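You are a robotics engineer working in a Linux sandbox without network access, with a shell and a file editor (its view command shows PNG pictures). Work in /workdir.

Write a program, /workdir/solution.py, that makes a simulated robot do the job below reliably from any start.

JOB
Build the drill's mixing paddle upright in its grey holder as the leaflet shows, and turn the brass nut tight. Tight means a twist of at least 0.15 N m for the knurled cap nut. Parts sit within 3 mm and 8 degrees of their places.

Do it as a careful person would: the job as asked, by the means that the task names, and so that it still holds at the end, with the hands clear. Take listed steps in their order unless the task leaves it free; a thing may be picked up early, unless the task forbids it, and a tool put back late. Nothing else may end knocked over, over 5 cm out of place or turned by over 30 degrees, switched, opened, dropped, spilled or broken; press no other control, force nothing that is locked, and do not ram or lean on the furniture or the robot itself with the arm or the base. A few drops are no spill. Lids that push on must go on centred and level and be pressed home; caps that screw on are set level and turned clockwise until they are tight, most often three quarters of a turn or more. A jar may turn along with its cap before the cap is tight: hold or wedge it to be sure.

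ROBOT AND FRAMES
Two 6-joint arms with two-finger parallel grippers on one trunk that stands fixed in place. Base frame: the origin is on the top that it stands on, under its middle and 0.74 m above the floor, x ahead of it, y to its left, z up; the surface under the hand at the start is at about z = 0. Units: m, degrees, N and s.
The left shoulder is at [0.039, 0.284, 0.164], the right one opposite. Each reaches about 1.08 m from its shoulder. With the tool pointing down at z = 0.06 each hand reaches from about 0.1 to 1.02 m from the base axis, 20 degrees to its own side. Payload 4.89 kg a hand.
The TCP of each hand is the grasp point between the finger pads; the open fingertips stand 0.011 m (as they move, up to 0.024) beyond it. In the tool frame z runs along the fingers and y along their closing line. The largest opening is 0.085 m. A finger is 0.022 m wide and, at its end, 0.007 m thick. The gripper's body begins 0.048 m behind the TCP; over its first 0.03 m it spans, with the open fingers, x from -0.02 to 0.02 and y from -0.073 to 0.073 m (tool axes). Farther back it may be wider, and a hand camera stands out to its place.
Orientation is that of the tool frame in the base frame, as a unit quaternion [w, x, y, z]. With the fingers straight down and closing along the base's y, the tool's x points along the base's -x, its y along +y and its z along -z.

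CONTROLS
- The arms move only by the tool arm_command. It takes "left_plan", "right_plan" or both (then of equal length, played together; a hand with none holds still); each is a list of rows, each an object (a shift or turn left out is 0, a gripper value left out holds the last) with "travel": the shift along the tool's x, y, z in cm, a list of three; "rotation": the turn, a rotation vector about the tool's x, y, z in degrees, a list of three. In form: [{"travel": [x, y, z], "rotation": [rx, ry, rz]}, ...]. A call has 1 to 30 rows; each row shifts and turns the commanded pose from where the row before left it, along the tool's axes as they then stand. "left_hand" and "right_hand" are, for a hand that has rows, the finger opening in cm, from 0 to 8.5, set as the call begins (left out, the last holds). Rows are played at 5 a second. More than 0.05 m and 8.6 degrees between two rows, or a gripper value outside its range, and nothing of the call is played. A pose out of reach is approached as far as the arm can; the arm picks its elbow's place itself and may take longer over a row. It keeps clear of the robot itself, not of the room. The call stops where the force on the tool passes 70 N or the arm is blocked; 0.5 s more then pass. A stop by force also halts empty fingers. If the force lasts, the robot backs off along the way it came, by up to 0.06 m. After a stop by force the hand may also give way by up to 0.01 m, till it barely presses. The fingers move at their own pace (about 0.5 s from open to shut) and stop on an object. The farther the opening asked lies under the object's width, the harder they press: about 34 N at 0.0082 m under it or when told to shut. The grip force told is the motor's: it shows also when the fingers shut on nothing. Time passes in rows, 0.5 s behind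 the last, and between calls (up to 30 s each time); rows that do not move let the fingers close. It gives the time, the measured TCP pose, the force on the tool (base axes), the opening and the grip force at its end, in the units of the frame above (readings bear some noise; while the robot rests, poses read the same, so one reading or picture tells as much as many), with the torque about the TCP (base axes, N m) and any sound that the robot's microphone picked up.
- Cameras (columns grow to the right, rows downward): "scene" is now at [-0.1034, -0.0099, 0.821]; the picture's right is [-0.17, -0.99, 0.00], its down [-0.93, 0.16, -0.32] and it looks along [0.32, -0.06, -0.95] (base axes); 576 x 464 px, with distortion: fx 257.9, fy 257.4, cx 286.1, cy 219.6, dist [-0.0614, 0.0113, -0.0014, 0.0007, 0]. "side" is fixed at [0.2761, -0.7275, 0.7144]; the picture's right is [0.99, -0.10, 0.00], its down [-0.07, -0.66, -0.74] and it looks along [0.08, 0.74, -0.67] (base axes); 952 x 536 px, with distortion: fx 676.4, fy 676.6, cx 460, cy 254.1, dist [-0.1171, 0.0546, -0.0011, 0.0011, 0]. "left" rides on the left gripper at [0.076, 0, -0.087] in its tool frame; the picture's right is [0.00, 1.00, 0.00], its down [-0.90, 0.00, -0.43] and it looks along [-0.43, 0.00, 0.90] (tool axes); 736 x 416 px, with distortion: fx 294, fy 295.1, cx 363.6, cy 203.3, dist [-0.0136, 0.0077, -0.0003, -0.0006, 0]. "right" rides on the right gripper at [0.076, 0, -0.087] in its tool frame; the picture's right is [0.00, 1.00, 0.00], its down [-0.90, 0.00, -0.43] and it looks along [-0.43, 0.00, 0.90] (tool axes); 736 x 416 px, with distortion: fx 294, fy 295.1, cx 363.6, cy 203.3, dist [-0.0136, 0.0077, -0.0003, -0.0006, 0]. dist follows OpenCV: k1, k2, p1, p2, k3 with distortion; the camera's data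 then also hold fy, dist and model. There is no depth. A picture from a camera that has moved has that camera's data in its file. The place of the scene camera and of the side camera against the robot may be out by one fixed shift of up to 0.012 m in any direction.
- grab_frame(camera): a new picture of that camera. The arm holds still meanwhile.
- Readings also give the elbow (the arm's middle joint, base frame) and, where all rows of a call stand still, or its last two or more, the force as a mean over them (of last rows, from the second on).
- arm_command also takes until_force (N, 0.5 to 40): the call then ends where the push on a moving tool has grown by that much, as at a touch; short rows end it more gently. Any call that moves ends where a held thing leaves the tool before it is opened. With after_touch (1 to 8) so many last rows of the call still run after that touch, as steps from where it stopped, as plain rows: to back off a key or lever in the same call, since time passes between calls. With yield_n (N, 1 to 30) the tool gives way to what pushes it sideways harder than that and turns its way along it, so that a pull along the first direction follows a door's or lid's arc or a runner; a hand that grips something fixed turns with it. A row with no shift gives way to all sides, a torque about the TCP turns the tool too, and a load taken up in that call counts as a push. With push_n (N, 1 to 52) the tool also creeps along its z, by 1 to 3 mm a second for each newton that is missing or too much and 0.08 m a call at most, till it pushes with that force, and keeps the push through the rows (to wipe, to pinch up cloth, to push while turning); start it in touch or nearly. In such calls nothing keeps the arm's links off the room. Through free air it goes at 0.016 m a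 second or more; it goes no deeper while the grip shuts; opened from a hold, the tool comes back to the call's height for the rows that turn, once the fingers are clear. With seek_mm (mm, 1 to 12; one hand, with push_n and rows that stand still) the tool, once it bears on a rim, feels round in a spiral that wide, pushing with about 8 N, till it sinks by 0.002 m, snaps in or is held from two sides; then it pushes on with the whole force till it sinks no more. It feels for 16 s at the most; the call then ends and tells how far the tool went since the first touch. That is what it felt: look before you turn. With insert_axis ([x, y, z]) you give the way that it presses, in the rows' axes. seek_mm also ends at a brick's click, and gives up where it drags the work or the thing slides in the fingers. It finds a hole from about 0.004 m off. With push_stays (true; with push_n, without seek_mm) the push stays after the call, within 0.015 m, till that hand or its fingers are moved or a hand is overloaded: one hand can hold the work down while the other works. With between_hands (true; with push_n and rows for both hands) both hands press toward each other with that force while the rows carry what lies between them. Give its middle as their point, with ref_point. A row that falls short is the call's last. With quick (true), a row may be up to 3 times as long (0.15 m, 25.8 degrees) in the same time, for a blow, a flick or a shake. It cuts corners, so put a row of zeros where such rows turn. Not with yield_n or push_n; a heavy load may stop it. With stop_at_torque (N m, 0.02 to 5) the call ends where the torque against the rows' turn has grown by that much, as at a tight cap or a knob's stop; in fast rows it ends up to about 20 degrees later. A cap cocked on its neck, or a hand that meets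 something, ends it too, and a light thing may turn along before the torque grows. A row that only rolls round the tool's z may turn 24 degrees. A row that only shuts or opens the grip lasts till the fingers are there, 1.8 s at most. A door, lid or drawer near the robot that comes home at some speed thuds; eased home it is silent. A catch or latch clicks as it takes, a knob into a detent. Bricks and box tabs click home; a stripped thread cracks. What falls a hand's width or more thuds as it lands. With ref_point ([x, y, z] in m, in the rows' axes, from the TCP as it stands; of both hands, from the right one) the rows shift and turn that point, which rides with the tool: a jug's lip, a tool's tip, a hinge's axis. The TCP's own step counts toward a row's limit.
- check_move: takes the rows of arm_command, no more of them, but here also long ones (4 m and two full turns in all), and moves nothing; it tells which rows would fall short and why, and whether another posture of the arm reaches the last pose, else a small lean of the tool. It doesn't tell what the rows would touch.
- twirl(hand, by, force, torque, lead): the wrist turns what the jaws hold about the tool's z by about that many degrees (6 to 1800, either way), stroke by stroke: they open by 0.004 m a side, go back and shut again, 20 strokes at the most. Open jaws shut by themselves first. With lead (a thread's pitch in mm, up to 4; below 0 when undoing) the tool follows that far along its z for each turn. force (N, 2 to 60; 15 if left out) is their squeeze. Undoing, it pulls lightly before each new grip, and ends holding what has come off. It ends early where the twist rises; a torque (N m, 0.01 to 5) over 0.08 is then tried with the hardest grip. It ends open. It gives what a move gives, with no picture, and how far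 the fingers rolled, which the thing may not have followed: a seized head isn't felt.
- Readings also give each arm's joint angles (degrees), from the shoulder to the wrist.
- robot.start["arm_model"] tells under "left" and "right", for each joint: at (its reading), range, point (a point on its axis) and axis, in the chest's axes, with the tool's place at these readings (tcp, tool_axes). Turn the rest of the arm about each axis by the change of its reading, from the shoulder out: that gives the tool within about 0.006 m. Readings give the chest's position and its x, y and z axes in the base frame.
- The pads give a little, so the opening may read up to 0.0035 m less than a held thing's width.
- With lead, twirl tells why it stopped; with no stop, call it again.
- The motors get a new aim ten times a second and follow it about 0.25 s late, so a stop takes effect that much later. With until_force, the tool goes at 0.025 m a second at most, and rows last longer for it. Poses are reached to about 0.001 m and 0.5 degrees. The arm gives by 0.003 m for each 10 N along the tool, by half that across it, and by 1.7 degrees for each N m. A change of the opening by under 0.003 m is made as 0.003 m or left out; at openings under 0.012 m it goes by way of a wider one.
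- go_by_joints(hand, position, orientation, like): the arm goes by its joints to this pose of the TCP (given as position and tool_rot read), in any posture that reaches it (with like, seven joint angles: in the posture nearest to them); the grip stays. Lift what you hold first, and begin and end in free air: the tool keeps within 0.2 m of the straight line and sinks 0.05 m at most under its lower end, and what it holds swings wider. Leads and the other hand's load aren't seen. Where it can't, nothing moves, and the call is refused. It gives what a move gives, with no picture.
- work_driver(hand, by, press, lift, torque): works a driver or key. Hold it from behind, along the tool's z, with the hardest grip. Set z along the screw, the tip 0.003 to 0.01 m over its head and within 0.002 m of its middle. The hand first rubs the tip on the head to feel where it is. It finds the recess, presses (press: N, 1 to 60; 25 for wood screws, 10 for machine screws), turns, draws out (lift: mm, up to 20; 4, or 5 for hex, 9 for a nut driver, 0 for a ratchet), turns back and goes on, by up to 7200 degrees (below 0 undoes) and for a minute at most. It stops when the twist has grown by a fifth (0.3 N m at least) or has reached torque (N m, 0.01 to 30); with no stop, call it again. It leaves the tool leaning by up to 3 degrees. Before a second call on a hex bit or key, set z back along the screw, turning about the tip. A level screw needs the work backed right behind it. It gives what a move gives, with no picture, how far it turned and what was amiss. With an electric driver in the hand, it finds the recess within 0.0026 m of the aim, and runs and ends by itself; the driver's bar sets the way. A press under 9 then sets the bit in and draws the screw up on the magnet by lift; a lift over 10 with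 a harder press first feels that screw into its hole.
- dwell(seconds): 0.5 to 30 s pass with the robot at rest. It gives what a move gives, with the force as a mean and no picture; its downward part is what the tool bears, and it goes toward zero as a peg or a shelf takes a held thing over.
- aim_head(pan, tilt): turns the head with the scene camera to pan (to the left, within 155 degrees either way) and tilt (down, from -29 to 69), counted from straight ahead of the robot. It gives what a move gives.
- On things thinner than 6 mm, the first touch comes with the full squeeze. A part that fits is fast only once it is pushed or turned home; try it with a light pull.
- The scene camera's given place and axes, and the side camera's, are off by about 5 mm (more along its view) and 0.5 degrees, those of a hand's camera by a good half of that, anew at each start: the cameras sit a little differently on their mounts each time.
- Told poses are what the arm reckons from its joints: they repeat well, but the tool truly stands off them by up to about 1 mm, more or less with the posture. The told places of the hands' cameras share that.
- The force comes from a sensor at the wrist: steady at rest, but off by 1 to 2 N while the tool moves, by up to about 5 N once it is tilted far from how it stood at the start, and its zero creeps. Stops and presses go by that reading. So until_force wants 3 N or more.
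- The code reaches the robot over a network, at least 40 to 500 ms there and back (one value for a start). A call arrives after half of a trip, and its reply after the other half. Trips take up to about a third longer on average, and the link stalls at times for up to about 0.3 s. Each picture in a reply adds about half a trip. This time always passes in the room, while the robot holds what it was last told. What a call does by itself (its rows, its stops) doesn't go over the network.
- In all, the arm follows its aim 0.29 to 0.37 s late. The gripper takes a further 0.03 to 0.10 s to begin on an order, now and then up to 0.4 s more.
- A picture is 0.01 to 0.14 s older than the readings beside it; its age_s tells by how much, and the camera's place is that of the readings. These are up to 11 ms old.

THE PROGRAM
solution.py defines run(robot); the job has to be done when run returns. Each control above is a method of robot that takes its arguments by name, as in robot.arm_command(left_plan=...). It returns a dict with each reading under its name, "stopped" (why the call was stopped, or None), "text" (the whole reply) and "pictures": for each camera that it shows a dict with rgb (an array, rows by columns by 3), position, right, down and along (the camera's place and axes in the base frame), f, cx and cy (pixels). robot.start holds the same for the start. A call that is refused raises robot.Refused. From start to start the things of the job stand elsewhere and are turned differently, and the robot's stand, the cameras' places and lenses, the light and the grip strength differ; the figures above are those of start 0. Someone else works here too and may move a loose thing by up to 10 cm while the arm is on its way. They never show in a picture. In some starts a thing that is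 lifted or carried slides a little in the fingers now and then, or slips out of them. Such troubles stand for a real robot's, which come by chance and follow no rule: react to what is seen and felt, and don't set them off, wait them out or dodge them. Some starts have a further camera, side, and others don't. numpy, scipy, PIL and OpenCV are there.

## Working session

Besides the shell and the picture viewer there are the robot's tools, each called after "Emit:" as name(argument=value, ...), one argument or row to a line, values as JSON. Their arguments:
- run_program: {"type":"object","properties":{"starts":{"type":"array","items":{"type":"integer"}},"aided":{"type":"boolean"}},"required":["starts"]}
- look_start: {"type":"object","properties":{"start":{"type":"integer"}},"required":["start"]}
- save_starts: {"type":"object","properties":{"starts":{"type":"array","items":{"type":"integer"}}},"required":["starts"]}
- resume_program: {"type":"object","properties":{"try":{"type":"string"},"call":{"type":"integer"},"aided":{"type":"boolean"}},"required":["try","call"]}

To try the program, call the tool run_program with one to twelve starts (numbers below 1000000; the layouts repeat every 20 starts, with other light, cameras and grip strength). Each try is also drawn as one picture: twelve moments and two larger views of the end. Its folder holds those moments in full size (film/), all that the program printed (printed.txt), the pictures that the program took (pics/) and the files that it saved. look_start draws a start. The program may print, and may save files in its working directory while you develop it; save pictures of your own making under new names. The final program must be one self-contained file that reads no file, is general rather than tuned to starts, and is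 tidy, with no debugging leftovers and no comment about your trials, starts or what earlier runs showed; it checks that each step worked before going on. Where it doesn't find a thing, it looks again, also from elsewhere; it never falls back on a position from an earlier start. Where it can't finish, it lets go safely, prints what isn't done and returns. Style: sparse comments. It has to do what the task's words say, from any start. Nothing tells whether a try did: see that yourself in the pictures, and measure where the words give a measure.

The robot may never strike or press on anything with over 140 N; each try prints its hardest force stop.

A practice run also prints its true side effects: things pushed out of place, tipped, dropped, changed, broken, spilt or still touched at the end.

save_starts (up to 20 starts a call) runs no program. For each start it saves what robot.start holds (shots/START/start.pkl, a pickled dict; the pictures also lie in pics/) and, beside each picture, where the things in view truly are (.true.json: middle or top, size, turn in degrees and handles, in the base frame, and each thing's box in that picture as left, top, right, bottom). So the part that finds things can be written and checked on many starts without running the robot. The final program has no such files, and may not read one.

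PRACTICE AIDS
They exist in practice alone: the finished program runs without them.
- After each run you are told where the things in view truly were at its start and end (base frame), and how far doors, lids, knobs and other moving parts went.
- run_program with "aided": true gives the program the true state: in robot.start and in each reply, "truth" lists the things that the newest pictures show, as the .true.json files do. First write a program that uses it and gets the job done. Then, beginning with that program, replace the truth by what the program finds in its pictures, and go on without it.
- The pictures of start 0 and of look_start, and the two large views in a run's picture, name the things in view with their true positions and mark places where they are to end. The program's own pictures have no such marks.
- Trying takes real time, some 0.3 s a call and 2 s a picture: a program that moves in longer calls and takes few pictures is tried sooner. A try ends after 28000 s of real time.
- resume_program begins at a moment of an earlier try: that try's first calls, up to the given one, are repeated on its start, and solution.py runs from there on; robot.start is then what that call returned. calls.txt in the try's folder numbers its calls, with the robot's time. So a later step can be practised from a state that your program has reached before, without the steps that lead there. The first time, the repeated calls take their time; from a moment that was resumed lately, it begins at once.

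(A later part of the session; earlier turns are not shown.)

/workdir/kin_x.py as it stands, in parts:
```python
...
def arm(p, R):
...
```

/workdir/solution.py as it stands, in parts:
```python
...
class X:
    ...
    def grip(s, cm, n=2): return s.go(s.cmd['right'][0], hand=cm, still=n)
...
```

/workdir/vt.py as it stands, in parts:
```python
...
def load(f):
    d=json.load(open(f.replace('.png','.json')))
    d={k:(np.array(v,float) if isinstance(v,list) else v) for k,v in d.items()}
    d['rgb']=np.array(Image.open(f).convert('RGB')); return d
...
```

```bash
mkdir -p /workdir/src && cd /workdir/src && cat > a_geom.py <<'E'
"""Builds the mixing paddle in its holder with the right arm and its hand camera."""
import cv2
import numpy as np
from scipy.spatial import ConvexHull
from scipy.spatial.transform import Rotation

MM = 0.001
UP = np.array([0.0, 0.0, 1.0])


class Failure(Exception):
    pass


# ---------------------------------------------------------------- poses (4 x 4, m, degrees)

def pose(position=(0, 0, 0), turn=(0, 0, 0)):
    out = np.eye(4)
    out[:3, :3] = cv2.Rodrigues(np.radians(np.array(turn, float)))[0]
    out[:3, 3] = position
    return out


def shift(x=0.0, y=0.0, z=0.0):
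    return pose((x, y, z))


def spin(degrees):
    return pose(turn=(0, 0, degrees))


def pitch(degrees):
    return pose(turn=(0, degrees, 0))


DOWN = pitch(180)
inv = np.linalg.inv
norm = np.linalg.norm


def apply(frame, points):
    return points @ frame[:3, :3].T + frame[:3, 3]


def turn_of(frame):
    return Rotation.from_matrix(frame[:3, :3]).as_rotvec(degrees=True)


def yaw_of(frame):
    return np.degrees(np.arctan2(frame[1, 0] - frame[0, 1], frame[0, 0] + frame[1, 1]))


def tilt_of(frame):
    return np.degrees(np.arccos(np.clip(frame[2, 2], -1, 1)))


def wrap(degrees, period=360):
    return (degrees + period / 2) % period - period / 2


def at_height(frame, z):
    return shift(z=z - frame[2, 3]) @ frame


def upright(frame, z):
    return pose((frame[0, 3], frame[1, 3], z), (0, 0, yaw_of(frame)))


# ---------------------------------------------------------------- shapes (given in mm)

def ring(radius, z, sides=32):
    angles = (np.arange(sides) + 0.5) * 2 * np.pi / sides
    return np.stack([radius * np.cos(angles), radius * np.sin(angles), np.full(sides, z)], 1)


def hexagon(across_flats, z):
    return ring(across_flats / np.sqrt(3), z, 6)


def cylinder(radius, low, high, sides=32):
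    return np.vstack([ring(radius, low, sides), ring(radius, high, sides)])


def box(xs, ys, zs):
    return np.array([(x, y, z) for x in xs for y in ys for z in zs], float)


def planes_of(corners):
    return np.unique(ConvexHull(corners).equations.round(7), axis=0)


def spread(a, b, spacing):
    count = max(1, round(norm(b - a) / spacing))
    return a + (b - a) * ((np.arange(count) + 0.5) / count)[:, None]


class Solids:
    """Convex bodies, each given by its planes."""

    def __init__(self, bodies):
        self.bodies = list(bodies)
        self.planes = np.vstack(self.bodies)
        self.starts = np.cumsum([0] + [len(body) for body in self.bodies[:-1]])

    def placed(self, frame):
        back = inv(frame)
        return [body @ back for body in self.bodies]

    def distance(self, points):
        heights = points @ self.planes[:, :3].T + self.planes[:, 3]
        return np.maximum.reduceat(heights, self.starts, 1).min(1)

    def hide(self, points, eye):
        heights = points @ self.planes[:, :3].T + self.planes[:, 3] + 0.15 * MM
        rates = (eye - points) @ self.planes[:, :3].T + 1e-12
        cross = -heights / rates
        enter = np.maximum.reduceat(np.where(rates < 0, cross, 0), self.starts, 1)
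        leave = np.minimum.reduceat(np.where(rates > 0, cross, 1), self.starts, 1)
        return (leave > np.maximum(enter, 0)).any(1)


class Shape:
    """Convex bodies plus the mouths of bores, sampled along every edge that can show in a picture."""

    def __init__(self, bodies, mouths=(), spacing=1.5):
        self.corners = [np.array(body) * MM for body in bodies]
        self.solids = Solids(planes_of(corners) for corners in self.corners)
        edges = []
        for corners in self.corners:
            hull = ConvexHull(corners)
            for face, others in enumerate(hull.neighbors):
                for k, other in enumerate(others):
                    one, two = hull.equations[[face, other], :3]
                    if face < other and one @ two < 0.9999:
                        edges.append((*corners[np.delete(hull.simplices[face], k)], one, two, one @ two < 0.85))
        for mouth, facing in mouths:
            for a, b in zip(mouth * MM, np.roll(mouth, 1, 0) * MM):
                edges.append((a, b, UP * facing, UP * facing, True))
        rows = [(*point, *(b - a) / norm(b - a), *one, *two, sharp)
                for a, b, one, two, sharp in edges for point in spread(a, b, spacing * MM)]
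        self.points, self.tangents, self.one, self.two, sharp = np.split(np.array(rows), [3, 6, 9, 12], 1)
        self.sharp = sharp[:, 0] > 0

    def edges(self, eye):
        """The edge points and their tangents that an eye, given in the shape's frame, sees."""
        sight = eye - self.points
        one, two = (sight * self.one).sum(1) > 0, (sight * self.two).sum(1) > 0
        seen = np.flatnonzero((one != two) | (one & self.sharp))
        seen = seen[~self.solids.hide(self.points[seen], eye)]
        return self.points[seen], self.tangents[seen]


def around(body, count):
    return [apply(spin(360 * k / count), body) for k in range(count)]


def bore(outline, size, height):
    return [(outline(size, height), 1), (outline(size, 0), -1)]


class Part:
    def __init__(self, name, shape, height, hub, bite, seat, period=None):
        self.name, self.shape, self.period = name, shape, period
        self.height, self.hub, self.bite, self.seat = height * MM, hub * MM, bite * MM, seat * MM


PROPELLER_BLADE = apply(pose((0, 0, 7), (35, 0, 0)), box((9, 24), (-8, 8), (-1, 1)))
SHAFT = Part('shaft', Shape([np.vstack([hexagon(10, 0), hexagon(10, 200)]), cylinder(11, 52, 68),
                             cylinder(2.5, 200, 213, 16)], spacing=2.5), 213, 10, 54, 5, 60)
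GUARD = Part('splash guard', Shape([cylinder(50, 0, 2.5, 96), cylinder(12, 2, 22)], bore(ring, 6.15, 22)),
             22, 24, 14, 73)
LONG_SPACER = Part('long spacer', Shape([cylinder(9, 0, 45)], bore(ring, 6.15, 45)), 45, 18, 15, 95)
TURBINE = Part('turbine', Shape([cylinder(10.5, 0, 24), *around(box((9, 27), (-1.2, 1.2), (0, 13)), 6)],
                                bore(hexagon, 10.5, 24)), 24, 21, 9, 140, 60)
SHORT_SPACER = Part('short spacer', Shape([cylinder(9, 0, 20)], bore(ring, 6.15, 20)), 20, 18, 13, 164)
PROPELLER = Part('propeller', Shape([cylinder(10.5, 0, 24), *around(PROPELLER_BLADE, 3)],
                                    bore(hexagon, 10.5, 24)), 24, 21, 9, 184, 120)
NUT = Part('cap nut', Shape([np.vstack([cylinder(13, 0, 13), ring(7.5, 18)])]), 18, 26, 15, 209)
PARTS = [SHAFT, GUARD, LONG_SPACER, TURBINE, SHORT_SPACER, PROPELLER, NUT]

HOLDER = Shape([box((-50, 50), (-40, 40), (0, 37))], [(hexagon(10.8, 37), 1)], 2.5)
BOARD_TOP = 8 * MM
STAND = np.array([55, -105, 0])
BOARD = Shape([box((-100, 100), (-140, 140), (0, 8)), box((-20, 20), (-20, 20), (8, 40)) + STAND,
               cylinder(3.5, 8, 20, 16) + (60, -30, 0), cylinder(3.5, 8, 20, 16) + (-5, -30, 0)], spacing=4)
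LEAFLET = Shape([np.vstack([box((0, 193), (-210, 210), (0,)), box((193,), (-210, 210), (265,))])], spacing=6)
SHAFT_TOP = SHAFT.seat + SHAFT.height

E
cat > b_arm.py <<'E'
# ---------------------------------------------------------------- the robot

RIGHT_BASE, LEFT_BASE = np.array([0.06, -0.42, 0.164]), np.array([0.06, 0.42, 0.164])
ROBOT = [planes_of(body * MM) for body in (
    cylinder(50, 0, 48, 16), box((-110, 78), (-30, 30), (0, 113)),
    cylinder(82, 0, 250, 16) + (60, 420, 0), cylinder(82, 0, 250, 16) + (60, -420, 0))]
FINGERTIP, PALM = 23.5 * MM, 46 * MM
MID_HEADING = 50
TRAVEL_Z, CEILING = 0.30, 0.34


def filled(xs, ys, zs, spacing):
    axes = [np.linspace(*ends, 2 + int((ends[1] - ends[0]) / spacing)) for ends in (xs, ys, zs)]
    return box(*axes) * MM


def hand_boxes(opening):
    """The gripper and its camera in the tool frame, as (x, y, z) ranges in mm."""
    half = opening / 2 / MM
    finger = [((-11.5, 11.5), (half, half + 8), (8, 23.5)), ((-14, 14), (half, half + 18), (-15, 8)),
              ((-20, 20), (half, min(half + 38, 73)), (-40, -15)), ((-20, 20), (0, 73), (-85, -40))]
    other = [(xs, (-ys[1], -ys[0]), zs) for xs, ys, zs in finger]
    return finger + other + [((-62, 100), (-20, 20), (-120, -75)), ((-40, 40), (-42, 42), (-190, -80))]


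def hand_points(opening):
    return np.vstack([filled(*ranges, 6 if ranges[2][0] > -20 else 16) for ranges in hand_boxes(opening)])


def right_arm_links(tool):
    """Balls (centres, radii) along the right arm for a tool pose, or None if the posture is awkward."""
    along = tool[:3, 2]
    wrist = tool[:3, 3] - 0.242 * along
    out = wrist - RIGHT_BASE
    if np.hypot(*out[:2]) < 0.2:
        return None
    swing = np.arctan2(out[1], out[0]) - np.arcsin(0.134 / np.hypot(*out[:2]))
    ahead, side = np.array([np.cos(swing), np.sin(swing), 0]), np.array([-np.sin(swing), np.cos(swing), 0])
    back = np.cross(side, along)
    if norm(back) < 0.4:
        return None
    back /= norm(back)
    middle = wrist + 0.1 * back
    first = middle - 0.127 * side
    reach, rise = (first - RIGHT_BASE) @ ahead, first[2] - RIGHT_BASE[2]
    bend = np.arccos(np.clip((reach ** 2 + rise ** 2 - 0.425 ** 2 - 0.392 ** 2) / (2 * 0.425 * 0.392), -1, 1))
    roll = np.arctan2(-tool[:3, 1] @ back, tool[:3, 0] @ back)
    if not 15 < np.degrees(bend) < 160 or abs(np.degrees(roll)) > 160:
        return None
    lift = np.arctan2(rise, reach) + np.arctan2(0.392 * np.sin(bend), 0.425 + 0.392 * np.cos(bend))
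    elbow = RIGHT_BASE + 0.425 * (np.cos(lift) * ahead + np.sin(lift) * UP)
    links = [(wrist + 0.07 * along, wrist - 0.02 * along, 0.05), (wrist, middle, 0.05), (middle, first, 0.055),
             (first, first, 0.088), (first, elbow, 0.06)]
    balls = np.array([(*centre, radius) for a, b, radius in links for centre in spread(a, b, 0.03)])
    return balls[:, :3], balls[:, 3]


def between(a, b, step, turn):
    """Poses from a to b; the heading never passes the far side, where the wrist's range ends."""
    def split(frame):
        heading = wrap(yaw_of(frame @ DOWN) - MID_HEADING) + MID_HEADING
        return np.array([*frame[:3, 3], heading, *turn_of(spin(-heading) @ frame @ DOWN)])
    start, change = split(a), split(b) - split(a)
    count = max(1, int(np.ceil(max(norm(change[:3]) / step, (abs(change[3]) + norm(change[4:])) / turn))))
    states = [start + change * (k + 1) / count for k in range(count)]
    return [shift(*state[:3]) @ spin(state[3]) @ pose(turn=state[4:]) @ DOWN for state in states]


class Arm:
    def __init__(self, robot, side):
        self.robot, self.side, self.reply = robot, side, robot.start
        self.aim, self.aim_known = self.tool, False

    def read(self, name):
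        return self.reply[f'{self.side}_{name}']

    @property
    def tool(self):
        w, x, y, z = self.read('tool_rot')
        return pose(self.read('position'), Rotation.from_quat([x, y, z, w]).as_rotvec(degrees=True))

    def rows(self, goals, step, turn):
        frames = [self.aim]
        for goal in goals:
            frames += between(frames[-1], goal, step, turn)
        steps = [inv(a) @ b for a, b in zip(frames, frames[1:])]
        return [{'travel': (s[:3, 3] * 100).tolist(), 'rotation': turn_of(s).tolist()} for s in steps]

    def reaches(self, *goals):
        try:
            reply = self.robot.check_move(**{f'{self.side}_plan': self.rows(goals, 0.3, 60)})
        except self.robot.Refused:
            return False
        return 'every row is in reach' in reply['text']

    def move(self, *goals, step=0.045, turn=8, opening=None, **options):
        """Goes through the goals; tells whether it ran without a stop."""
        rows = self.rows(goals, step, turn)
        if opening is not None:
            options[f'{self.side}_hand'] = opening * 100
        for first in range(0, len(rows), 30):
            self.reply = self.robot.arm_command(**{f'{self.side}_plan': rows[first:first + 30]}, **options)
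            if self.reply['stopped']:
                break
        free = not (self.reply['stopped'] or 'push_n' in options or 'yield_n' in options)
        self.aim = goals[-1] if free and self.aim_known and self.near(goals[-1], 1.2 * MM, 0.8) else self.tool
        self.aim_known = free
        return not self.reply['stopped']

    def near(self, goal, distance, angle):
        error = inv(goal) @ self.tool
        return norm(error[:3, 3]) < distance and norm(turn_of(error)) < angle

    def settle(self, goal):
        for _ in range(2):
            if self.near(goal, 0.7 * MM, 0.5):
                break
            self.aim = self.tool
            self.move(goal)

    def go(self, *goals, **options):
        if not self.move(*goals, **options) or not self.near(goals[-1], 8 * MM, 4):
            raise Failure(f'the {self.side} arm did not get where it was sent')

    def fingers(self, opening):
        self.move(self.aim, self.aim, opening=opening)
        return self.read('opening')

E
cat > t_aided.py <<'E'
import pickle
TRUE = {'shaft': 'paddle shaft', 'splash guard': 'splash guard', 'long spacer': 'long spacer', 'turbine': 'six-blade turbine', 'short spacer': 'short spacer', 'propeller': 'three-blade propeller', 'cap nut': 'knurled cap nut'}
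np.set_printoptions(suppress=True, precision=4, linewidth=200)

def grip_frame(part, heading, lean):
    depth = part.bite - 0.011 * abs(np.sin(np.radians(lean)))
    return spin(heading) @ shift(z=part.height - depth) @ pitch(lean) @ DOWN @ shift(z=-FINGERTIP)

def clearance(tool, points, solids, hand_only=False):
    links = right_arm_links(tool)
    if links is None: return -1
    return min(solids.distance(apply(tool, points)).min(), (solids.distance(links[0]) - links[1]).min())

class Job:
    def __init__(s, robot):
        s.robot = robot; s.arm = Arm(robot, 'right'); s.T = {}; s.log = []; s.note(robot.start)
        s.where = {}
    def note(s, r):
        for t in r.get('truth') or []: s.T[t['name']] = t
    def look(s, tag):
        r = s.robot.grab_frame(camera='right'); s.note(r)
        s.log.append(dict(tag=tag, truth=r.get('truth'), tool=s.arm.tool, opening=s.arm.read('opening'), t=s.arm.reply['t'], text=r['text']))
        pickle.dump(s.log, open('log.pkl', 'wb'))
    def say(s, tag):
        a = s.arm; extra = [l for l in a.reply['text'].split('\n') if not l.startswith(('t:', 'left_', 'right_', 'chest', 'head', 'right joints', 'left joints'))]
        print(tag, 't', a.reply['t'], a.tool[:3, 3], 'F', a.read('wrist_force'), 'M', a.read('moment'), 'op', a.read('opening'), extra)
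    def true(s, part):
        t = s.T[TRUE[part.name]]; f = pose((*t['centre'][:2], t['centre'][2] - part.height / 2), (0, 0, t['yaw']))
        return f @ shift(x=-0.0033) if part is PROPELLER else f
    def update(s):
        for p in PARTS: s.where[p] = s.true(p)
        t = s.T['paddle holder']; s.holder = pose((*t['centre'][:2], 0), (0, 0, t['yaw']))
        t = s.T['paddle leaflet']; s.leaflet = pose((*t['centre'][:2], 0), (0, 0, t['yaw'] + 90)) @ shift(x=-0.0965)
    def obstacles(s, but=None):
        b = ROBOT + HOLDER.solids.placed(s.holder) + BOARD.solids.placed(s.board)[1:] + LEAFLET.solids.placed(s.leaflet)
        for p in PARTS:
            if p is not but: b += p.shape.solids.placed(s.where[p])
        return Solids(b)
    def travel(s, goal, z=TRAVEL_Z, **kw):
        s.arm.go(at_height(s.arm.aim, z), at_height(goal, max(z, goal[2, 3])), goal, **kw)
    def plan(s, part, leans=(0, 12, -12, 22, -22)):
        w = s.where[part]; solids = s.obstacles(part); pts = hand_points(part.hub + 0.016); out = []
        for lean in leans:
            for h in (range(0, 360, 60) if part is SHAFT else range(0, 360, 15)):
                g = grip_frame(part, h, lean); t = w @ g
                c = min(clearance(shift(z=z) @ t, pts, solids) for z in (0, 0.05))
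                out.append((min(c, 0.015) - abs(lean) * 0.0004 - abs(wrap(yaw_of(t @ DOWN) - MID_HEADING)) * 2e-5, c, h, lean, g))
            if max(o[1] for o in out) > 0.012: break
        out.sort(key=lambda o: -o[0])
        for sc, c, h, lean, g in out[:10]:
            t = w @ g
            if s.arm.reaches(at_height(s.arm.aim, TRAVEL_Z), at_height(t, TRAVEL_Z), t):
                print('plan', part.name, 'clear %.3f' % c, 'yaw %.0f' % yaw_of(t @ DOWN), 'lean', lean); return g, lean
            print('  no reach', h, lean)
        raise Failure('no grip')
    def pick(s, part):
        a = s.arm
        for k in range(4):
            s.update(); w = s.where[part]; g, lean = s.plan(part); t = w @ g; op = part.hub + 0.016
            side = at_height(t @ shift(y=0.06 * (1 if (t[:3, 1] @ (np.array([0.2, 0.05, 0]) - t[:3, 3])) > 0 else -1)), 0.265)
            s.travel(side, z=0.28, opening=op); s.look(part.name + ':side')
            if norm(s.true(part) - w) > 0.002: print('MOVED', part.name, w[:3, 3], s.T[TRUE[part.name]]); continue
            pre = shift(z=0.05) @ t if part is not SHAFT else at_height(t, 0.26)
            a.go(at_height(t, 0.265), pre); s.look(part.name + ':pre')
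            if norm(s.true(part) - w) > 0.002: print('MOVED', part.name, w[:3, 3], s.T[TRUE[part.name]]); continue
            if s.T[TRUE[part.name]]['tilt'] > 20: raise Failure('tipped ' + str(s.T[TRUE[part.name]]))
            ok = a.move(t, step=0.005, until_force=6); s.say('down')
            if not ok: continue
            a.fingers(0); s.say('shut'); s.look(part.name + ':shut')
            if a.read('opening') < part.hub - 0.004: a.fingers(op); continue
            s.grip = inv(a.tool) @ w
            a.go(shift(z=0.04) @ t, step=0.01); s.say('lifted'); s.look(part.name + ':lifted'); s.held(part)
            if a.read('opening') < part.hub - 0.004: print('DROPPED', s.T[TRUE[part.name]]); a.fingers(op); continue
            return g, lean
        raise Failure('pick')
    def held(s, part):
        g = inv(s.arm.tool) @ s.true(part)
        print('   held', part.name, 'offset', ((g[:3, 3] - s.grip[:3, 3]) * 1000).round(1), 'yaw', round(yaw_of(inv(s.grip) @ g), 1), 'tilt', s.T[TRUE[part.name]]['tilt'])
    def goal(s, part, z):
        solids = s.obstacles(part); best = []
        for h in range(0, 360, part.period or 15):
            t = s.holder @ spin(h) @ shift(z=z) @ inv(s.grip); y = yaw_of(t @ DOWN)
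            if right_arm_links(t) is not None: best.append((abs(wrap(y - MID_HEADING)) + 0.5 * abs(wrap(y - yaw_of(s.arm.aim @ DOWN))), h, t))
        return min(best)[2]
    def mount(s, part):
        a = s.arm
        for k in range(3):
            g, lean = s.pick(part)
            if part is NUT and lean:
                print('nut needs staging'); return
            t = s.goal(part, 0.075 if part is SHAFT else SHAFT_TOP + 0.02)
            s.travel(t, z=t[2, 3]); s.say('over'); s.look(part.name + ':over'); s.held(part)
            if a.read('opening') < part.hub - 0.004:
                print('DROPPED', s.T[TRUE[part.name]]); s.look('dropped'); s.robot.grab_frame(camera='scene'); s.note(s.robot.grab_frame(camera='scene')); print(s.T); continue
            h0 = s.holder; s.update()
            if norm(h0 - s.holder) > 0.002: print('HOLDER MOVED', s.holder[:3, 3])
            if norm((inv(a.tool) @ s.true(part))[:3, 3] - s.grip[:3, 3]) > 0.002 or abs(yaw_of(inv(s.grip) @ inv(a.tool) @ s.true(part))) > 2.5: s.grip = inv(a.tool) @ s.true(part)
            t = s.goal(part, 0.042 if part is SHAFT else SHAFT_TOP + 0.004); a.go(t); a.settle(t)
            low = max(PALM and SHAFT_TOP - PALM + 0.003, t[2, 3] - ((0.042 if part is SHAFT else SHAFT_TOP + 0.004) - part.seat) - 0.003)
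            a.move(at_height(t, low), step=0.004, until_force=4); s.say('in'); s.look(part.name + ':in')
            bottom = (a.tool @ s.grip)[2, 3]; print('   bottom %.4f' % bottom, s.T[TRUE[part.name]])
            if part is NUT: return
            if a.tool[2, 3] > low + 0.007:
                print('STUCK'); a.move(a.aim, a.aim, push_n=10, seek_mm=4); s.say('seek')
                a.move(at_height(a.aim, low), step=0.004, until_force=4); s.say('in2')
            a.fingers(part.hub + 0.014); s.say('open')
            a.go(at_height(a.aim, 0.27)); s.look(part.name + ':after'); print('   after', s.T[TRUE[part.name]], s.T['paddle shaft'])
            return
    def run(s):
        left = Arm(s.robot, 'left'); q1 = left.read('joint angles')[0]
        arc = [shift(*LEFT_BASE[:2]) @ spin(-q) @ shift(0.36, -0.134, CEILING) @ DOWN for q in np.linspace(q1, -140, 16)]
        left.go(at_height(left.aim, CEILING), *arc)
        s.arm.go(at_height(s.arm.aim, CEILING), opening=0.085)
        for i, (x, y, z, yaw) in enumerate(((0.2, -0.08, CEILING, -80), (0.17, -0.17, 0.30, 0), (0.17, 0.17, 0.33, 0), (0.2, 0.17, 0.28, 90), (0.24, 0.1, 0.33, 180), (0.24, -0.12, 0.28, 180))):
            s.arm.go(shift(x, y, z) @ spin(yaw) @ DOWN); s.look('survey%d' % i)
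        s.say('surveyed')
        s.board = shift(0.17, s.T['paddle shaft']['centre'][1] + 0.105)
        for part in PARTS: s.mount(part)

def run(robot):
    j = Job(robot)
    try: j.run()
    except Failure as e: print('FAIL', e); j.say('fail')
    except Exception:
        import traceback; print(traceback.format_exc())
E
cat a_geom.py b_arm.py t_aided.py > ../solution.py; cd ..; python -c "
import time; t=time.time()
from solution import *
print(time.time()-t, [len(p.shape.points) for p in PARTS], len(hand_points(0.04)))
print(yaw_of(spin(70)@DOWN@DOWN), (spin(70)@DOWN)[:3,:3], right_arm_links(shift(.5118,-.2296,.3512)@DOWN)[0][-1])
"
```

```text
0.436246395111084 [872, 1184, 1088, 1176, 544, 888, 608] 1292
70.0 [[-0.342  -0.9397  0.    ]
 [-0.9397  0.342   0.    ]
 [-0.      0.     -1.    ]] [ 0.0547 -0.4204  0.5887]
```

Emit:
run_program(
  starts=[1,3],
  aided=true,
)

```text
start 1: the program ran to its end; ended at 188 s after 137 calls; force stops 0; side effects: mx nut is still touched; picture: runs/010_start1/film.png
truly, at the start (base frame, m): paddle holder middle [0.2, -0.211, 0.019], turned 135.0 degrees; paddle shaft middle [0.225, -0.03, 0.114], turned -90.0 degrees; splash guard middle [0.197, 0.194, 0.019], turned 135.0 degrees; long spacer middle [0.23, 0.045, 0.031], turned -90.0 degrees; six-blade turbine middle [0.075, 0.177, 0.02], turned 137.0 degrees; short spacer middle [0.166, -0.032, 0.018], turned -156.0 degrees; three-blade propeller middle [0.137, 0.069, 0.02], turned 38.0 degrees; knurled cap nut middle [0.102, -0.063, 0.017], turned -98.0 degrees; paddle leaflet middle [0.414, 0.089, 0.133], turned -89.0 degrees
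truly, at the end (base frame, m): paddle holder middle [0.2, -0.211, 0.019], turned 135.0 degrees; paddle shaft middle [0.199, -0.211, 0.111], turned -105.0 degrees; splash guard middle [0.199, -0.21, 0.084], turned 155.0 degrees; long spacer middle [0.199, -0.211, 0.118], turned -91.0 degrees; six-blade turbine middle [0.2, -0.211, 0.152], turned 136.0 degrees; short spacer middle [0.2, -0.21, 0.174], turned -129.0 degrees; three-blade propeller middle [0.197, -0.208, 0.196], turned 135.0 degrees; knurled cap nut middle [0.102, -0.063, 0.057], turned -98.0 degrees; paddle parts board middle [0.17, 0.075, 0.02], turned -90.0 degrees; paddle leaflet middle [0.414, 0.089, 0.133], turned -89.0 degrees
0.07, -0.01, 0.0] op 0.0182 ["stopped in row 16 (right hand): the force on the tool changed by as much as was asked; the commanded pose now lies on the row's line, as far along as the tool got"]
   bottom 0.1645 {'name': 'short spacer', 'centre': [0.201, -0.209, 0.174], 'size': [0.018, 0.018, 0.02], 'yaw': -129.0, 'tilt': 2, 'foot_top_z': [0.164, 0.185]}
open t 151.4 [ 0.2058 -0.204   0.1962] F [0.0, -0.9, -0.9] M [0.05, -0.02, 0.0] op 0.032 []
   after {'name': 'short spacer', 'centre': [0.199, -0.21, 0.174], 'size': [0.018, 0.018, 0.02], 'yaw': -129.0, 'tilt': 0, 'foot_top_z': [0.164, 0.184]} {'name': 'paddle shaft', 'centre': [0.199, -0.211, 0.111], 'size': [0.022, 0.022, 0.213], 'yaw': -105.0, 'tilt': 0, 'foot_top_z': [0.005, 0.218]}
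plan propeller clear 0.013 yaw -7 lean 0
down t 161.2 [0.1345 0.067  0.0457] F [-0.6, 0.5, -0.4] M [-0.08, -0.1, 0.02] op 0.037 []
shut t 162.6 [0.1345 0.067  0.0459] F [-0.7, -0.5, 0.7] M [0.05, -0.13, 0.02] op 0.0205 []
lifted t 164.3 [0.1343 0.0666 0.0861] F [-0.2, 0.2, -0.9] M [-0.04, -0.06, 0.03] op 0.0205 []
   held propeller offset [0.8 0.4 0.2] yaw 0.0 tilt 0
over t 169.1 [ 0.1996 -0.2106  0.2755] F [0.3, 0.5, -0.8] M [-0.09, 0.03, 0.04] op 0.0205 []
   held propeller offset [-0.4  0.3  0.6] yaw -0.0 tilt 0
in t 173.4 [ 0.1999 -0.2109  0.2222] F [-0.2, -0.6, 1.0] M [0.08, -0.08, 0.03] op 0.0205 ["stopped in row 11 (right hand): the force on the tool changed by as much as was asked; the commanded pose now lies on the row's line, as far along as the tool got"]
   bottom 0.1843 {'name': 'three-blade propeller', 'centre': [0.197, -0.209, 0.196], 'size': [0.039, 0.044, 0.024], 'yaw': 135.0, 'tilt': 0, 'foot_top_z': [0.184, 0.208]}
open t 175.0 [ 0.1998 -0.2109  0.2222] F [-0.3, -0.5, 0.1] M [0.06, -0.09, 0.04] op 0.0356 []
   after {'name': 'three-blade propeller', 'centre': [0.197, -0.208, 0.196], 'size': [0.039, 0.044, 0.024], 'yaw': 135.0, 'tilt': 0, 'foot_top_z': [0.184, 0.208]} {'name': 'paddle shaft', 'centre': [0.199, -0.211, 0.111], 'size': [0.022, 0.022, 0.213], 'yaw': -105.0, 'tilt': 0, 'foot_top_z': [0.005, 0.218]}
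plan cap nut clear -0.013 yaw 82 lean 12
down t 184.1 [ 0.103  -0.0579  0.036 ] F [-0.3, 0.7, -0.3] M [-0.11, -0.08, 0.03] op 0.0422 []
shut t 185.5 [ 0.103  -0.0579  0.0361] F [0.0, -0.4, -0.2] M [-0.01, -0.03, 0.02] op 0.0261 []
lifted t 187.5 [ 0.1027 -0.0586  0.076 ] F [0.2, 0.2, -1.2] M [-0.05, -0.01, 0.02] op 0.0261 []
   held cap nut offset [-0.7 -0.2 -0.3] yaw -0.0 tilt 0
nut needs staging

start 3: the program ran to its end; ended at 56 s after 49 calls; force stops 0; side effects: none; picture: runs/010_start3/film.png
truly, at the start (base frame, m): paddle holder middle [0.195, -0.188, 0.019], turned -91.0 degrees; paddle shaft middle [0.225, -0.03, 0.114], turned -90.0 degrees; splash guard middle [0.249, 0.231, 0.017], turned -178.0 degrees; long spacer middle [0.23, 0.045, 0.031], turned -90.0 degrees; six-blade turbine middle [0.109, 0.276, 0.012], turned -175.0 degrees; short spacer middle [0.162, -0.022, 0.018], turned 179.0 degrees; three-blade propeller middle [0.105, 0.077, 0.02], turned -70.0 degrees; knurled cap nut middle [0.079, -0.106, 0.009], turned 99.0 degrees; paddle leaflet middle [0.458, 0.088, 0.133], turned -97.0 degrees
truly, at the end (base frame, m): paddle holder middle [0.195, -0.188, 0.019], turned -91.0 degrees; paddle shaft middle [0.195, -0.188, 0.111], turned -91.0 degrees; splash guard middle [0.266, 0.291, 0.011], turned -173.0 degrees; long spacer middle [0.23, 0.045, 0.031], turned -90.0 degrees; six-blade turbine middle [0.109, 0.276, 0.012], turned -175.0 degrees; short spacer middle [0.162, -0.022, 0.018], turned 179.0 degrees; three-blade propeller middle [0.105, 0.077, 0.02], turned -70.0 degrees; knurled cap nut middle [0.079, -0.106, 0.009], turned 99.0 degrees; paddle parts board middle [0.17, 0.075, 0.02],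 turned -90.0 degrees; paddle leaflet middle [0.458, 0.088, 0.133], turned -97.0 degrees
surveyed t 26.1 [ 0.2393 -0.1204  0.2802] F [-0.7, 0.6, 0.1] M [-0.1, -0.12, -0.02] op 0.0851 []
plan shaft clear 0.104 yaw 30 lean 0
down t 37.0 [ 0.2249 -0.0301  0.1897] F [-0.2, 0.3, 0.6] M [-0.04, -0.05, -0.01] op 0.0257 []
shut t 38.3 [ 0.2248 -0.0301  0.1898] F [-0.4, 0.6, 0.6] M [-0.05, -0.11, 0.0] op 0.0116 []
lifted t 40.1 [ 0.2243 -0.0307  0.2296] F [-0.3, 0.2, -1.9] M [-0.01, -0.07, -0.02] op 0.0116 []
   held shaft offset [ 0.3 -0.2 -0.2] yaw -0.0 tilt 0
over t 42.2 [ 0.1944 -0.1884  0.2568] F [0.0, 0.6, -1.8] M [-0.08, -0.02, -0.02] op 0.0116 []
   held shaft offset [-0.6  0.4  0. ] yaw -0.2 tilt 0
in t 47.2 [ 0.1954 -0.1873  0.187 ] F [-0.6, 0.2, -1.5] M [-0.06, -0.09, -0.02] op 0.0116 ["stopped in row 11 (right hand): the force on the tool changed by as much as was asked; the commanded pose now lies on the row's line, as far along as the tool got"]
   bottom 0.0047 {'name': 'paddle shaft', 'centre': [0.195, -0.187, 0.112], 'size': [0.022, 0.022, 0.213], 'yaw': -91.0, 'tilt': 0, 'foot_top_z': [0.005, 0.218]}
open t 48.7 [ 0.1954 -0.1873  0.187 ] F [-0.6, 0.4, 0.4] M [-0.07, -0.1, -0.02] op 0.0238 []
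   after {'name': 'paddle shaft', 'centre': [0.195, -0.188, 0.111], 'size': [0.022, 0.022, 0.213], 'yaw': -91.0, 'tilt': 0, 'foot_top_z': [0.005, 0.218]} {'name': 'paddle shaft', 'centre': [0.195, -0.188, 0.111], 'size': [0.022, 0.022, 0.213], 'yaw': -91.0, 'tilt': 0, 'foot_top_z': [0.005, 0.218]}
plan splash guard clear 0.055 yaw 47 lean 0
MOVED splash guard [0.249 0.231 0.006] {'name': 'splash guard', 'centre': [0.266, 0.291, 0.011], 'size': [0.1, 0.1, 0.022], 'yaw': -173.0, 'tilt': 0, 'foot_top_z': [0.0, 0.022]}
  no reach 225 0
  no reach 210 0
  no reach 240 0
  no reach 195 0
  no reach 255 0
  no reach 180 0
  no reach 270 0
  no reach 165 0
  no reach 285 0
  no reach 150 0
FAIL no grip
fail t 55.0 [0.2489 0.231  0.0874] F [-0.5, 0.1, 0.0] M [-0.02, -0.1, 0.0] op 0.0396 []
```

```bash
cd /workdir && cut -c1-260 runs/010_start1/printed.txt | head -60; tail -15 runs/010_start3/calls.txt; ls -la runs/010_start1 runs/010_start3
```

```text
surveyed t 27.0 [ 0.2394 -0.1205  0.2788] F [-0.7, 0.1, -0.2] M [-0.05, -0.12, 0.04] op 0.0851 []
plan shaft clear 0.104 yaw 30 lean 0
down t 37.9 [ 0.2252 -0.03    0.1898] F [-0.2, -0.1, 0.1] M [0.02, -0.07, 0.01] op 0.0261 []
shut t 39.3 [ 0.2252 -0.03    0.19  ] F [-0.1, -0.5, 0.0] M [0.05, -0.09, 0.02] op 0.0116 []
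lifted t 41.3 [ 0.2249 -0.0307  0.2296] F [-0.3, -0.3, -2.3] M [0.04, -0.06, 0.02] op 0.0116 []
   held shaft offset [-1.   0.4 -0.4] yaw 0.0 tilt 0
over t 43.7 [ 0.2013 -0.2109  0.2582] F [-0.8, 0.1, -1.7] M [-0.01, -0.12, 0.02] op 0.0116 []
   held shaft offset [-0.2 -0.2  0.2] yaw -0.4 tilt 1
in t 48.0 [ 0.2004 -0.2109  0.1871] F [-0.6, 0.5, -1.3] M [-0.06, -0.17, 0.02] op 0.0116 ["stopped in row 11 (right hand): the force on the tool changed by as much as was asked; the commanded pose now lies on the row's line, as far along as the tool got"]
   bottom 0.0046 {'name': 'paddle shaft', 'centre': [0.2, -0.211, 0.111], 'size': [0.022, 0.022, 0.213], 'yaw': -105.0, 'tilt': 0, 'foot_top_z': [0.005, 0.218]}
open t 49.6 [ 0.2004 -0.2109  0.187 ] F [-0.8, 0.6, 0.2] M [-0.1, -0.14, 0.02] op 0.0238 []
   after {'name': 'paddle shaft', 'centre': [0.2, -0.211, 0.111], 'size': [0.022, 0.022, 0.213], 'yaw': -105.0, 'tilt': 0, 'foot_top_z': [0.005, 0.218]} {'name': 'paddle shaft', 'centre': [0.2, -0.211, 0.111], 'size': [0.022, 0.022, 0.213], 'yaw': -105.0, 'til
plan splash guard clear 0.050 yaw 45 lean 0
down t 59.3 [0.1977 0.195  0.0396] F [-1.2, -0.2, -0.5] M [0.03, -0.2, 0.05] op 0.0409 []
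shut t 60.6 [0.1977 0.195  0.0394] F [-0.9, -0.2, -0.1] M [0.04, -0.09, 0.05] op 0.0241 []
lifted t 62.5 [0.197  0.1936 0.0799] F [-0.3, 0.1, -1.0] M [-0.05, -0.08, 0.02] op 0.0241 []
   held splash guard offset [-0.1  0.6  0.5] yaw -0.0 tilt 0
over t 66.4 [ 0.1998 -0.2102  0.2696] F [-1.0, 0.2, -0.7] M [-0.06, -0.15, 0.01] op 0.0241 []
   held splash guard offset [-0.2  0.2 -0.8] yaw 5.0 tilt 0
in t 73.5 [ 0.2006 -0.2098  0.1738] F [-0.4, 0.3, -0.6] M [-0.05, -0.06, 0.05] op 0.0238 []
   bottom 0.1432 {'name': 'splash guard', 'centre': [0.2, -0.21, 0.155], 'size': [0.1, 0.1, 0.022], 'yaw': 153.0, 'tilt': 0, 'foot_top_z': [0.144, 0.166]}
open t 75.1 [ 0.2005 -0.2098  0.1738] F [-0.3, -0.1, -0.3] M [0.01, -0.06, 0.04] op 0.0383 []
   after {'name': 'splash guard', 'centre': [0.199, -0.211, 0.084], 'size': [0.1, 0.1, 0.022], 'yaw': 155.0, 'tilt': 0, 'foot_top_z': [0.073, 0.095]} {'name': 'paddle shaft', 'centre': [0.2, -0.211, 0.111], 'size': [0.022, 0.022, 0.213], 'yaw': -105.0, 'tilt':
plan long spacer clear 0.018 yaw 45 lean 0
down t 84.6 [0.2301 0.045  0.0619] F [0.1, 0.4, -0.1] M [-0.06, 0.0, 0.03] op 0.0337 []
shut t 86.0 [0.2299 0.0441 0.0621] F [-0.1, 0.6, 0.4] M [-0.08, -0.02, 0.03] op 0.0172 []
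lifted t 87.9 [0.2297 0.0445 0.1026] F [-0.9, 0.1, -0.1] M [-0.03, -0.15, 0.03] op 0.0172 []
   held long spacer offset [ 0.1 -0.4  0.5] yaw 0.0 tilt 0
over t 91.5 [ 0.1995 -0.2122  0.2917] F [-1.0, 0.3, -0.3] M [-0.04, -0.18, 0.02] op 0.0172 []
   held long spacer offset [-0.5 -0.2  0.6] yaw 0.0 tilt 0
in t 98.6 [ 0.1997 -0.2121  0.1746] F [-1.4, -0.2, -0.1] M [0.02, -0.2, 0.02] op 0.0172 []
   bottom 0.1210 {'name': 'long spacer', 'centre': [0.2, -0.212, 0.143], 'size': [0.018, 0.018, 0.045], 'yaw': -90.0, 'tilt': 0, 'foot_top_z': [0.121, 0.166]}
open t 100.2 [ 0.1997 -0.2121  0.1746] F [-1.0, -0.1, -0.3] M [-0.01, -0.16, 0.01] op 0.0323 []
   after {'name': 'long spacer', 'centre': [0.199, -0.211, 0.118], 'size': [0.018, 0.018, 0.045], 'yaw': -91.0, 'tilt': 0, 'foot_top_z': [0.095, 0.14]} {'name': 'paddle shaft', 'centre': [0.2, -0.211, 0.111], 'size': [0.022, 0.022, 0.213], 'yaw': -105.0, 'tilt
plan turbine clear 0.048 yaw 47 lean 0
down t 110.0 [0.0754 0.1766 0.0463] F [-0.6, -0.2, -0.7] M [0.04, -0.12, 0.02] op 0.0376 []
shut t 111.5 [0.0753 0.1768 0.0455] F [-1.1, -0.3, -0.1] M [0.04, -0.15, 0.01] op 0.0208 []
lifted t 113.3 [0.0754 0.1765 0.0861] F [-1.0, 0.1, 0.0] M [-0.02, -0.18, 0.01] op 0.0208 []
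   held turbine offset [ 0.6 -0.4  0.6] yaw 1.0 tilt 0
over t 117.7 [ 0.2002 -0.2114  0.2759] F [-0.8, 0.2, 0.3] M [-0.02, -0.13, -0.01] op 0.0205 []
   held turbine offset [-0.3  0.2 -0.6] yaw 14.0 tilt 1
in t 125.1 [ 0.1997 -0.2124  0.1774] F [-0.5, 0.3, 0.2] M [-0.03, -0.11, 0.06] op 0.0205 ["stopped in row 21 (right hand): the force on the tool changed by as much as was asked; the commanded pose now lies on the row's line, as far along as the tool got"]
   bottom 0.1405 {'name': 'six-blade turbine', 'centre': [0.2, -0.212, 0.152], 'size': [0.054, 0.048, 0.024], 'yaw': 135.0, 'tilt': 1, 'foot_top_z': [0.14, 0.165]}
open t 126.6 [ 0.1997 -0.2124  0.1773] F [-0.4, 0.0, -0.3] M [-0.03, -0.1, 0.06] op 0.0356 []
   after {'name': 'six-blade turbine', 'centre': [0.2, -0.211, 0.152], 'size': [0.054, 0.048, 0.024], 'yaw': 136.0, 'tilt': 0, 'foot_top_z': [0.14, 0.164]} {'name': 'paddle shaft', 'centre': [0.2, -0.211, 0.111], 'size': [0.022, 0.022, 0.213], 'yaw': -105.0, '
plan short spacer clear 0.004 yaw 24 lean 22
down t 136.6 [ 0.1739 -0.0289  0.0403] F [0.8, 0.0, -0.1] M [-0.03, 0.09, 0.03] op 0.0356 []
shut t 138.0 [ 0.1739 -0.0289  0.0404] F [0.7, -0.1, -0.1] M [-0.02, 0.08, 0.03] op 0.0182 []
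lifted t 139.8 [ 0.1736 -0.0288  0.0806] F [0.1, -0.2, -0.7] M [0.0, 0.02, 0.0] op 0.0182 []
   held short spacer offset [-0.3 -0.2  0.1] yaw -0.0 tilt 0
over t 142.7 [ 0.2057 -0.2051  0.2707] F [0.0, 0.3, -0.3] M [-0.06, -0.03, 0.06] op 0.0182 []
   held short spacer offset [-0.1 -0.4 -0.8] yaw 26.0 tilt 2
in t 149.9 [ 0.2058 -0.204   0.1962] F [0.1, -0.9, 0.0] M [0.07, -0.01, 0.0] op 0.0182 ["stopped in row 16 (right hand): the force on the tool changed by as much as was asked; the commanded pose now lies on the row's line, as far along as the tool got"]
   bottom 0.1645 {'name': 'short spacer', 'centre': [0.201, -0.209, 0.174], 'size': [0.018, 0.018, 0.02], 'yaw': -129.0, 'tilt': 2, 'foot_top_z': [0.164, 0.185]}
open t 151.4 [ 0.2058 -0.204   0.1962] F [0.0, -0.9, -0.9] M [0.05, -0.02, 0.0] op 0.032 []
   after {'name': 'short spacer', 'centre': [0.199, -0.21, 0.174], 'size': [0.018, 0.018, 0.02], 'yaw': -129.0, 'tilt': 0, 'foot_top_z': [0.164, 0.184]} {'name': 'paddle shaft', 'centre': [0.199, -0.211, 0.111], 'size': [0.022, 0.022, 0.213], 'yaw': -105.0, 't
plan propeller clear 0.013 yaw -7 lean 0
down t 161.2 [0.1345 0.067  0.0457] F [-0.6, 0.5, -0.4] M [-0.08, -0.1, 0.02] op 0.037 []
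shut t 162.6 [0.1345 0.067  0.0459] F [-0.7, -0.5, 0.7] M [0.05, -0.13, 0.02] op 0.0205 []
lifted t 164.3 [0.1343 0.0666 0.0861] F [-0.2, 0.2, -0.9] M [-0.04, -0.06, 0.03] op 0.0205 []
35 50.0 s check_move
36 53.0 s arm_command
37 53.0 s grab_frame
38 55.0 s arm_command
39 55.1 s grab_frame
40 55.2 s check_move
41 55.3 s check_move
42 55.4 s check_move
43 55.5 s check_move
44 55.5 s check_move
45 55.6 s check_move
46 55.7 s check_move
47 55.8 s check_move
48 55.8 s check_move
49 55.9 s check_move
runs/010_start1:
total 1340
drwxr-xr-x  4 agent agent    4096 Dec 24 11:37 .
drwxr-xr-x 12 agent agent    4096 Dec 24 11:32 ..
-rw-r--r--  1 agent agent    3051 Jan  1  1970 calls.txt
drwxr-xr-x  2 agent agent    4096 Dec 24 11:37 film
-rw-r--r--  1 agent agent 1220754 Jan  1  1970 film.png
-rw-r--r--  1 agent agent   88242 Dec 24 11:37 log.pkl
drwxr-xr-x  2 agent agent    4096 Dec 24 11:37 pics
-rw-r--r--  1 agent agent    8196 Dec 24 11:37 printed.txt
-rw-r--r--  1 agent agent   20900 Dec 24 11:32 solution.py

runs/010_start3:
total 1304
drwxr-xr-x  4 agent agent    4096 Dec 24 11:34 .
drwxr-xr-x 12 agent agent    4096 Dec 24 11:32 ..
-rw-r--r--  1 agent agent    1039 Jan  1  1970 calls.txt
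drwxr-xr-x  2 agent agent    4096 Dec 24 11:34 film
-rw-r--r--  1 agent agent 1253883 Jan  1  1970 film.png
-rw-r--r--  1 agent agent   25044 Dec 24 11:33 log.pkl
drwxr-xr-x  2 agent agent    4096 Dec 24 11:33 pics
-rw-r--r--  1 agent agent    1923 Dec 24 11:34 printed.txt
-rw-r--r--  1 agent agent   20900 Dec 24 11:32 solution.py
```

View /workdir/runs/010_start1/film.png

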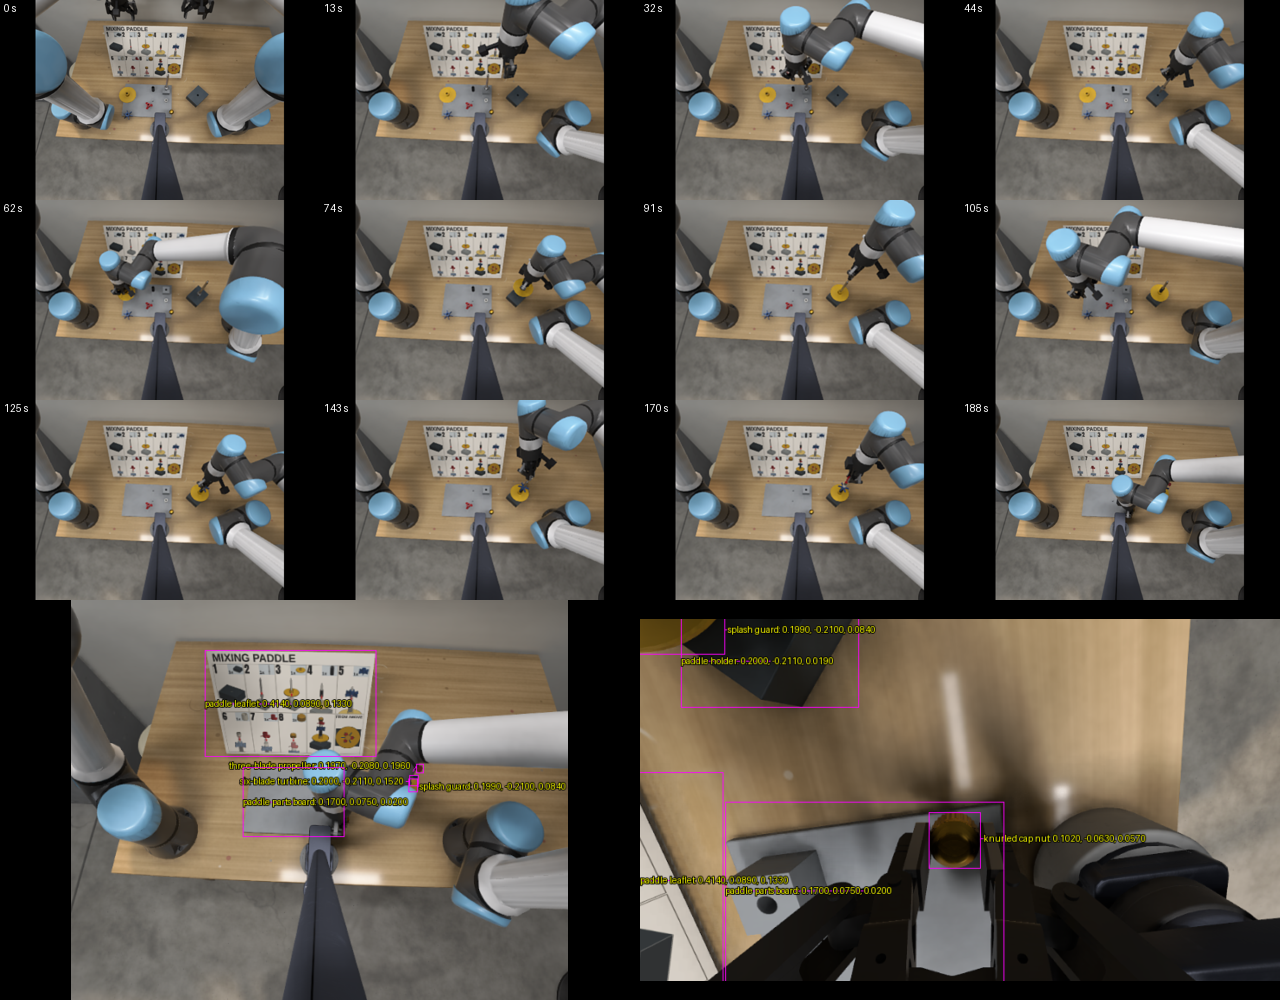

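```bash
cd /workdir && grep -n "leant\|blocked" runs/*/printed.txt | cut -c1-420; python - <<'E'
from solution import *
import kin_x
for tool,tip in ((shift(.153,-.056,.0335)@DOWN,(0.207,-0.211,.218)),(shift(.153,-.056,.05)@DOWN,(0.207,-0.211,.218)),(shift(.103,-.0579,.036)@spin(82)@DOWN,(0.2,-0.211,.218))):
    a=kin_x.arm(tool[:3,3],tool[:3,:3]); print({k:a[k].round(3) for k in ('w','w2','w1','e','n')},tip)
import pickle
L=pickle.load(open('runs/010_start1/log.pkl','rb'))
for l in L:
    if l['tag'].endswith(':shut'):
        t=l['tool']; a=kin_x.arm(t[:3,3],t[:3,:3]); print(l['tag'],{k:a[k].round(3) for k in ('w','w2','w1','e')}, norm(a['w1']-(0.2,-0.211,.218)))
E
```

```text
runs/004_start0/printed.txt:1:path left [0.5967, 0.2105, 0.4036] stopped in row 2 (left hand): the arm was blocked; the commanded pose is now the measured one [7.9, 10.1, 0.0, 70.6, 80.4, 90.1, 9.4] 2.9
runs/005_start0/printed.txt:4:go left [0.5977 0.2012 0.41  ] err [-1.2  0.  -6.3] [0.  0.3 0. ] stopped in row 1 (left hand): the arm was blocked (hand on something outside); the commanded pose is now the measured one F [0.1, -0.3, 0.1] op 0.0852 q [8.8, 10.7, 0.0, 69.8, 80.1, 89.9, 8.8] t 20.6 []
runs/005_start0/printed.txt:23:the left wrist leant on something, up to 42 N
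runs/005_start0/printed.txt:29:stopped in row 1 (left hand): the arm was blocked (hand on something outside); the commanded pose is now the measured one
runs/007_start0/printed.txt:48:go t 197.7 [ 0.1516 -0.0545  0.0534] err [-1.4  1.5 19.9] [0.  0.3 0.2] F [0.4, 0.0, -0.7] M [-0.03, 0.06, 0.0] op 0.0416 0.0 ['the right forearm leant on something, up to 29 N', 'stops so far: 1', 'stopped in row 2 (right hand): the arm was blocked (forearm on something outside); the commanded pose is now the measured one']
{'w': array([ 0.153, -0.056,  0.275]), 'w2': array([ 0.095, -0.138,  0.275]), 'w1': array([ 0.199, -0.211,  0.275]), 'e': array([ 0.063, -0.403,  0.589]), 'n': array([-0.817,  0.577,  0.   ])} (0.207, -0.211, 0.218)
{'w': array([ 0.153, -0.056,  0.292]), 'w2': array([ 0.095, -0.138,  0.292]), 'w1': array([ 0.199, -0.211,  0.292]), 'e': array([ 0.051, -0.42 ,  0.589]), 'n': array([-0.817,  0.577,  0.   ])} (0.207, -0.211, 0.218)
{'w': array([ 0.103, -0.058,  0.278]), 'w2': array([ 0.056, -0.146,  0.278]), 'w1': array([ 0.167, -0.206,  0.278]), 'e': array([ 0.054, -0.416,  0.589]), 'n': array([-0.88 ,  0.475,  0.   ])} (0.2, -0.211, 0.218)
shaft:shut {'w': array([ 0.224, -0.029,  0.432]), 'w2': array([ 0.158, -0.104,  0.432]), 'w1': array([ 0.254, -0.188,  0.432]), 'e': array([ 0.016, -0.459,  0.585])} 0.2221136681129739
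splash guard:shut {'w': array([0.198, 0.194, 0.281]), 'w2': array([0.156, 0.103, 0.281]), 'w1': array([0.271, 0.049, 0.281]), 'e': array([ 0.144, -0.224,  0.532])} 0.27714932524344554
long spacer:shut {'w': array([0.231, 0.044, 0.304]), 'w2': array([ 0.172, -0.037,  0.304]), 'w1': array([ 0.275, -0.111,  0.304]), 'e': array([ 0.11 , -0.338,  0.578])} 0.1519904191933824
turbine:shut {'w': array([0.075, 0.178, 0.287]), 'w2': array([0.05 , 0.081, 0.288]), 'w1': array([0.173, 0.049, 0.288]), 'e': array([ 0.1  , -0.237,  0.545])} 0.27093985362815093
short spacer:shut {'w': array([0.258, 0.009, 0.264]), 'w2': array([ 0.196, -0.062,  0.299]), 'w1': array([ 0.291, -0.145,  0.299]), 'e': array([ 0.111, -0.351,  0.58 ])} 0.13877220561179318
propeller:shut {'w': array([0.134, 0.067, 0.288]), 'w2': array([ 0.092, -0.024,  0.288]), 'w1': array([ 0.208, -0.076,  0.288]), 'e': array([ 0.098, -0.319,  0.575])} 0.15177710653159454
cap nut:shut {'w': array([ 0.109, -0.008,  0.273]), 'w2': array([ 0.067, -0.096,  0.293]), 'w1': array([ 0.181, -0.151,  0.293]), 'e': array([ 0.069, -0.384,  0.587])} 0.09740568198126151
```

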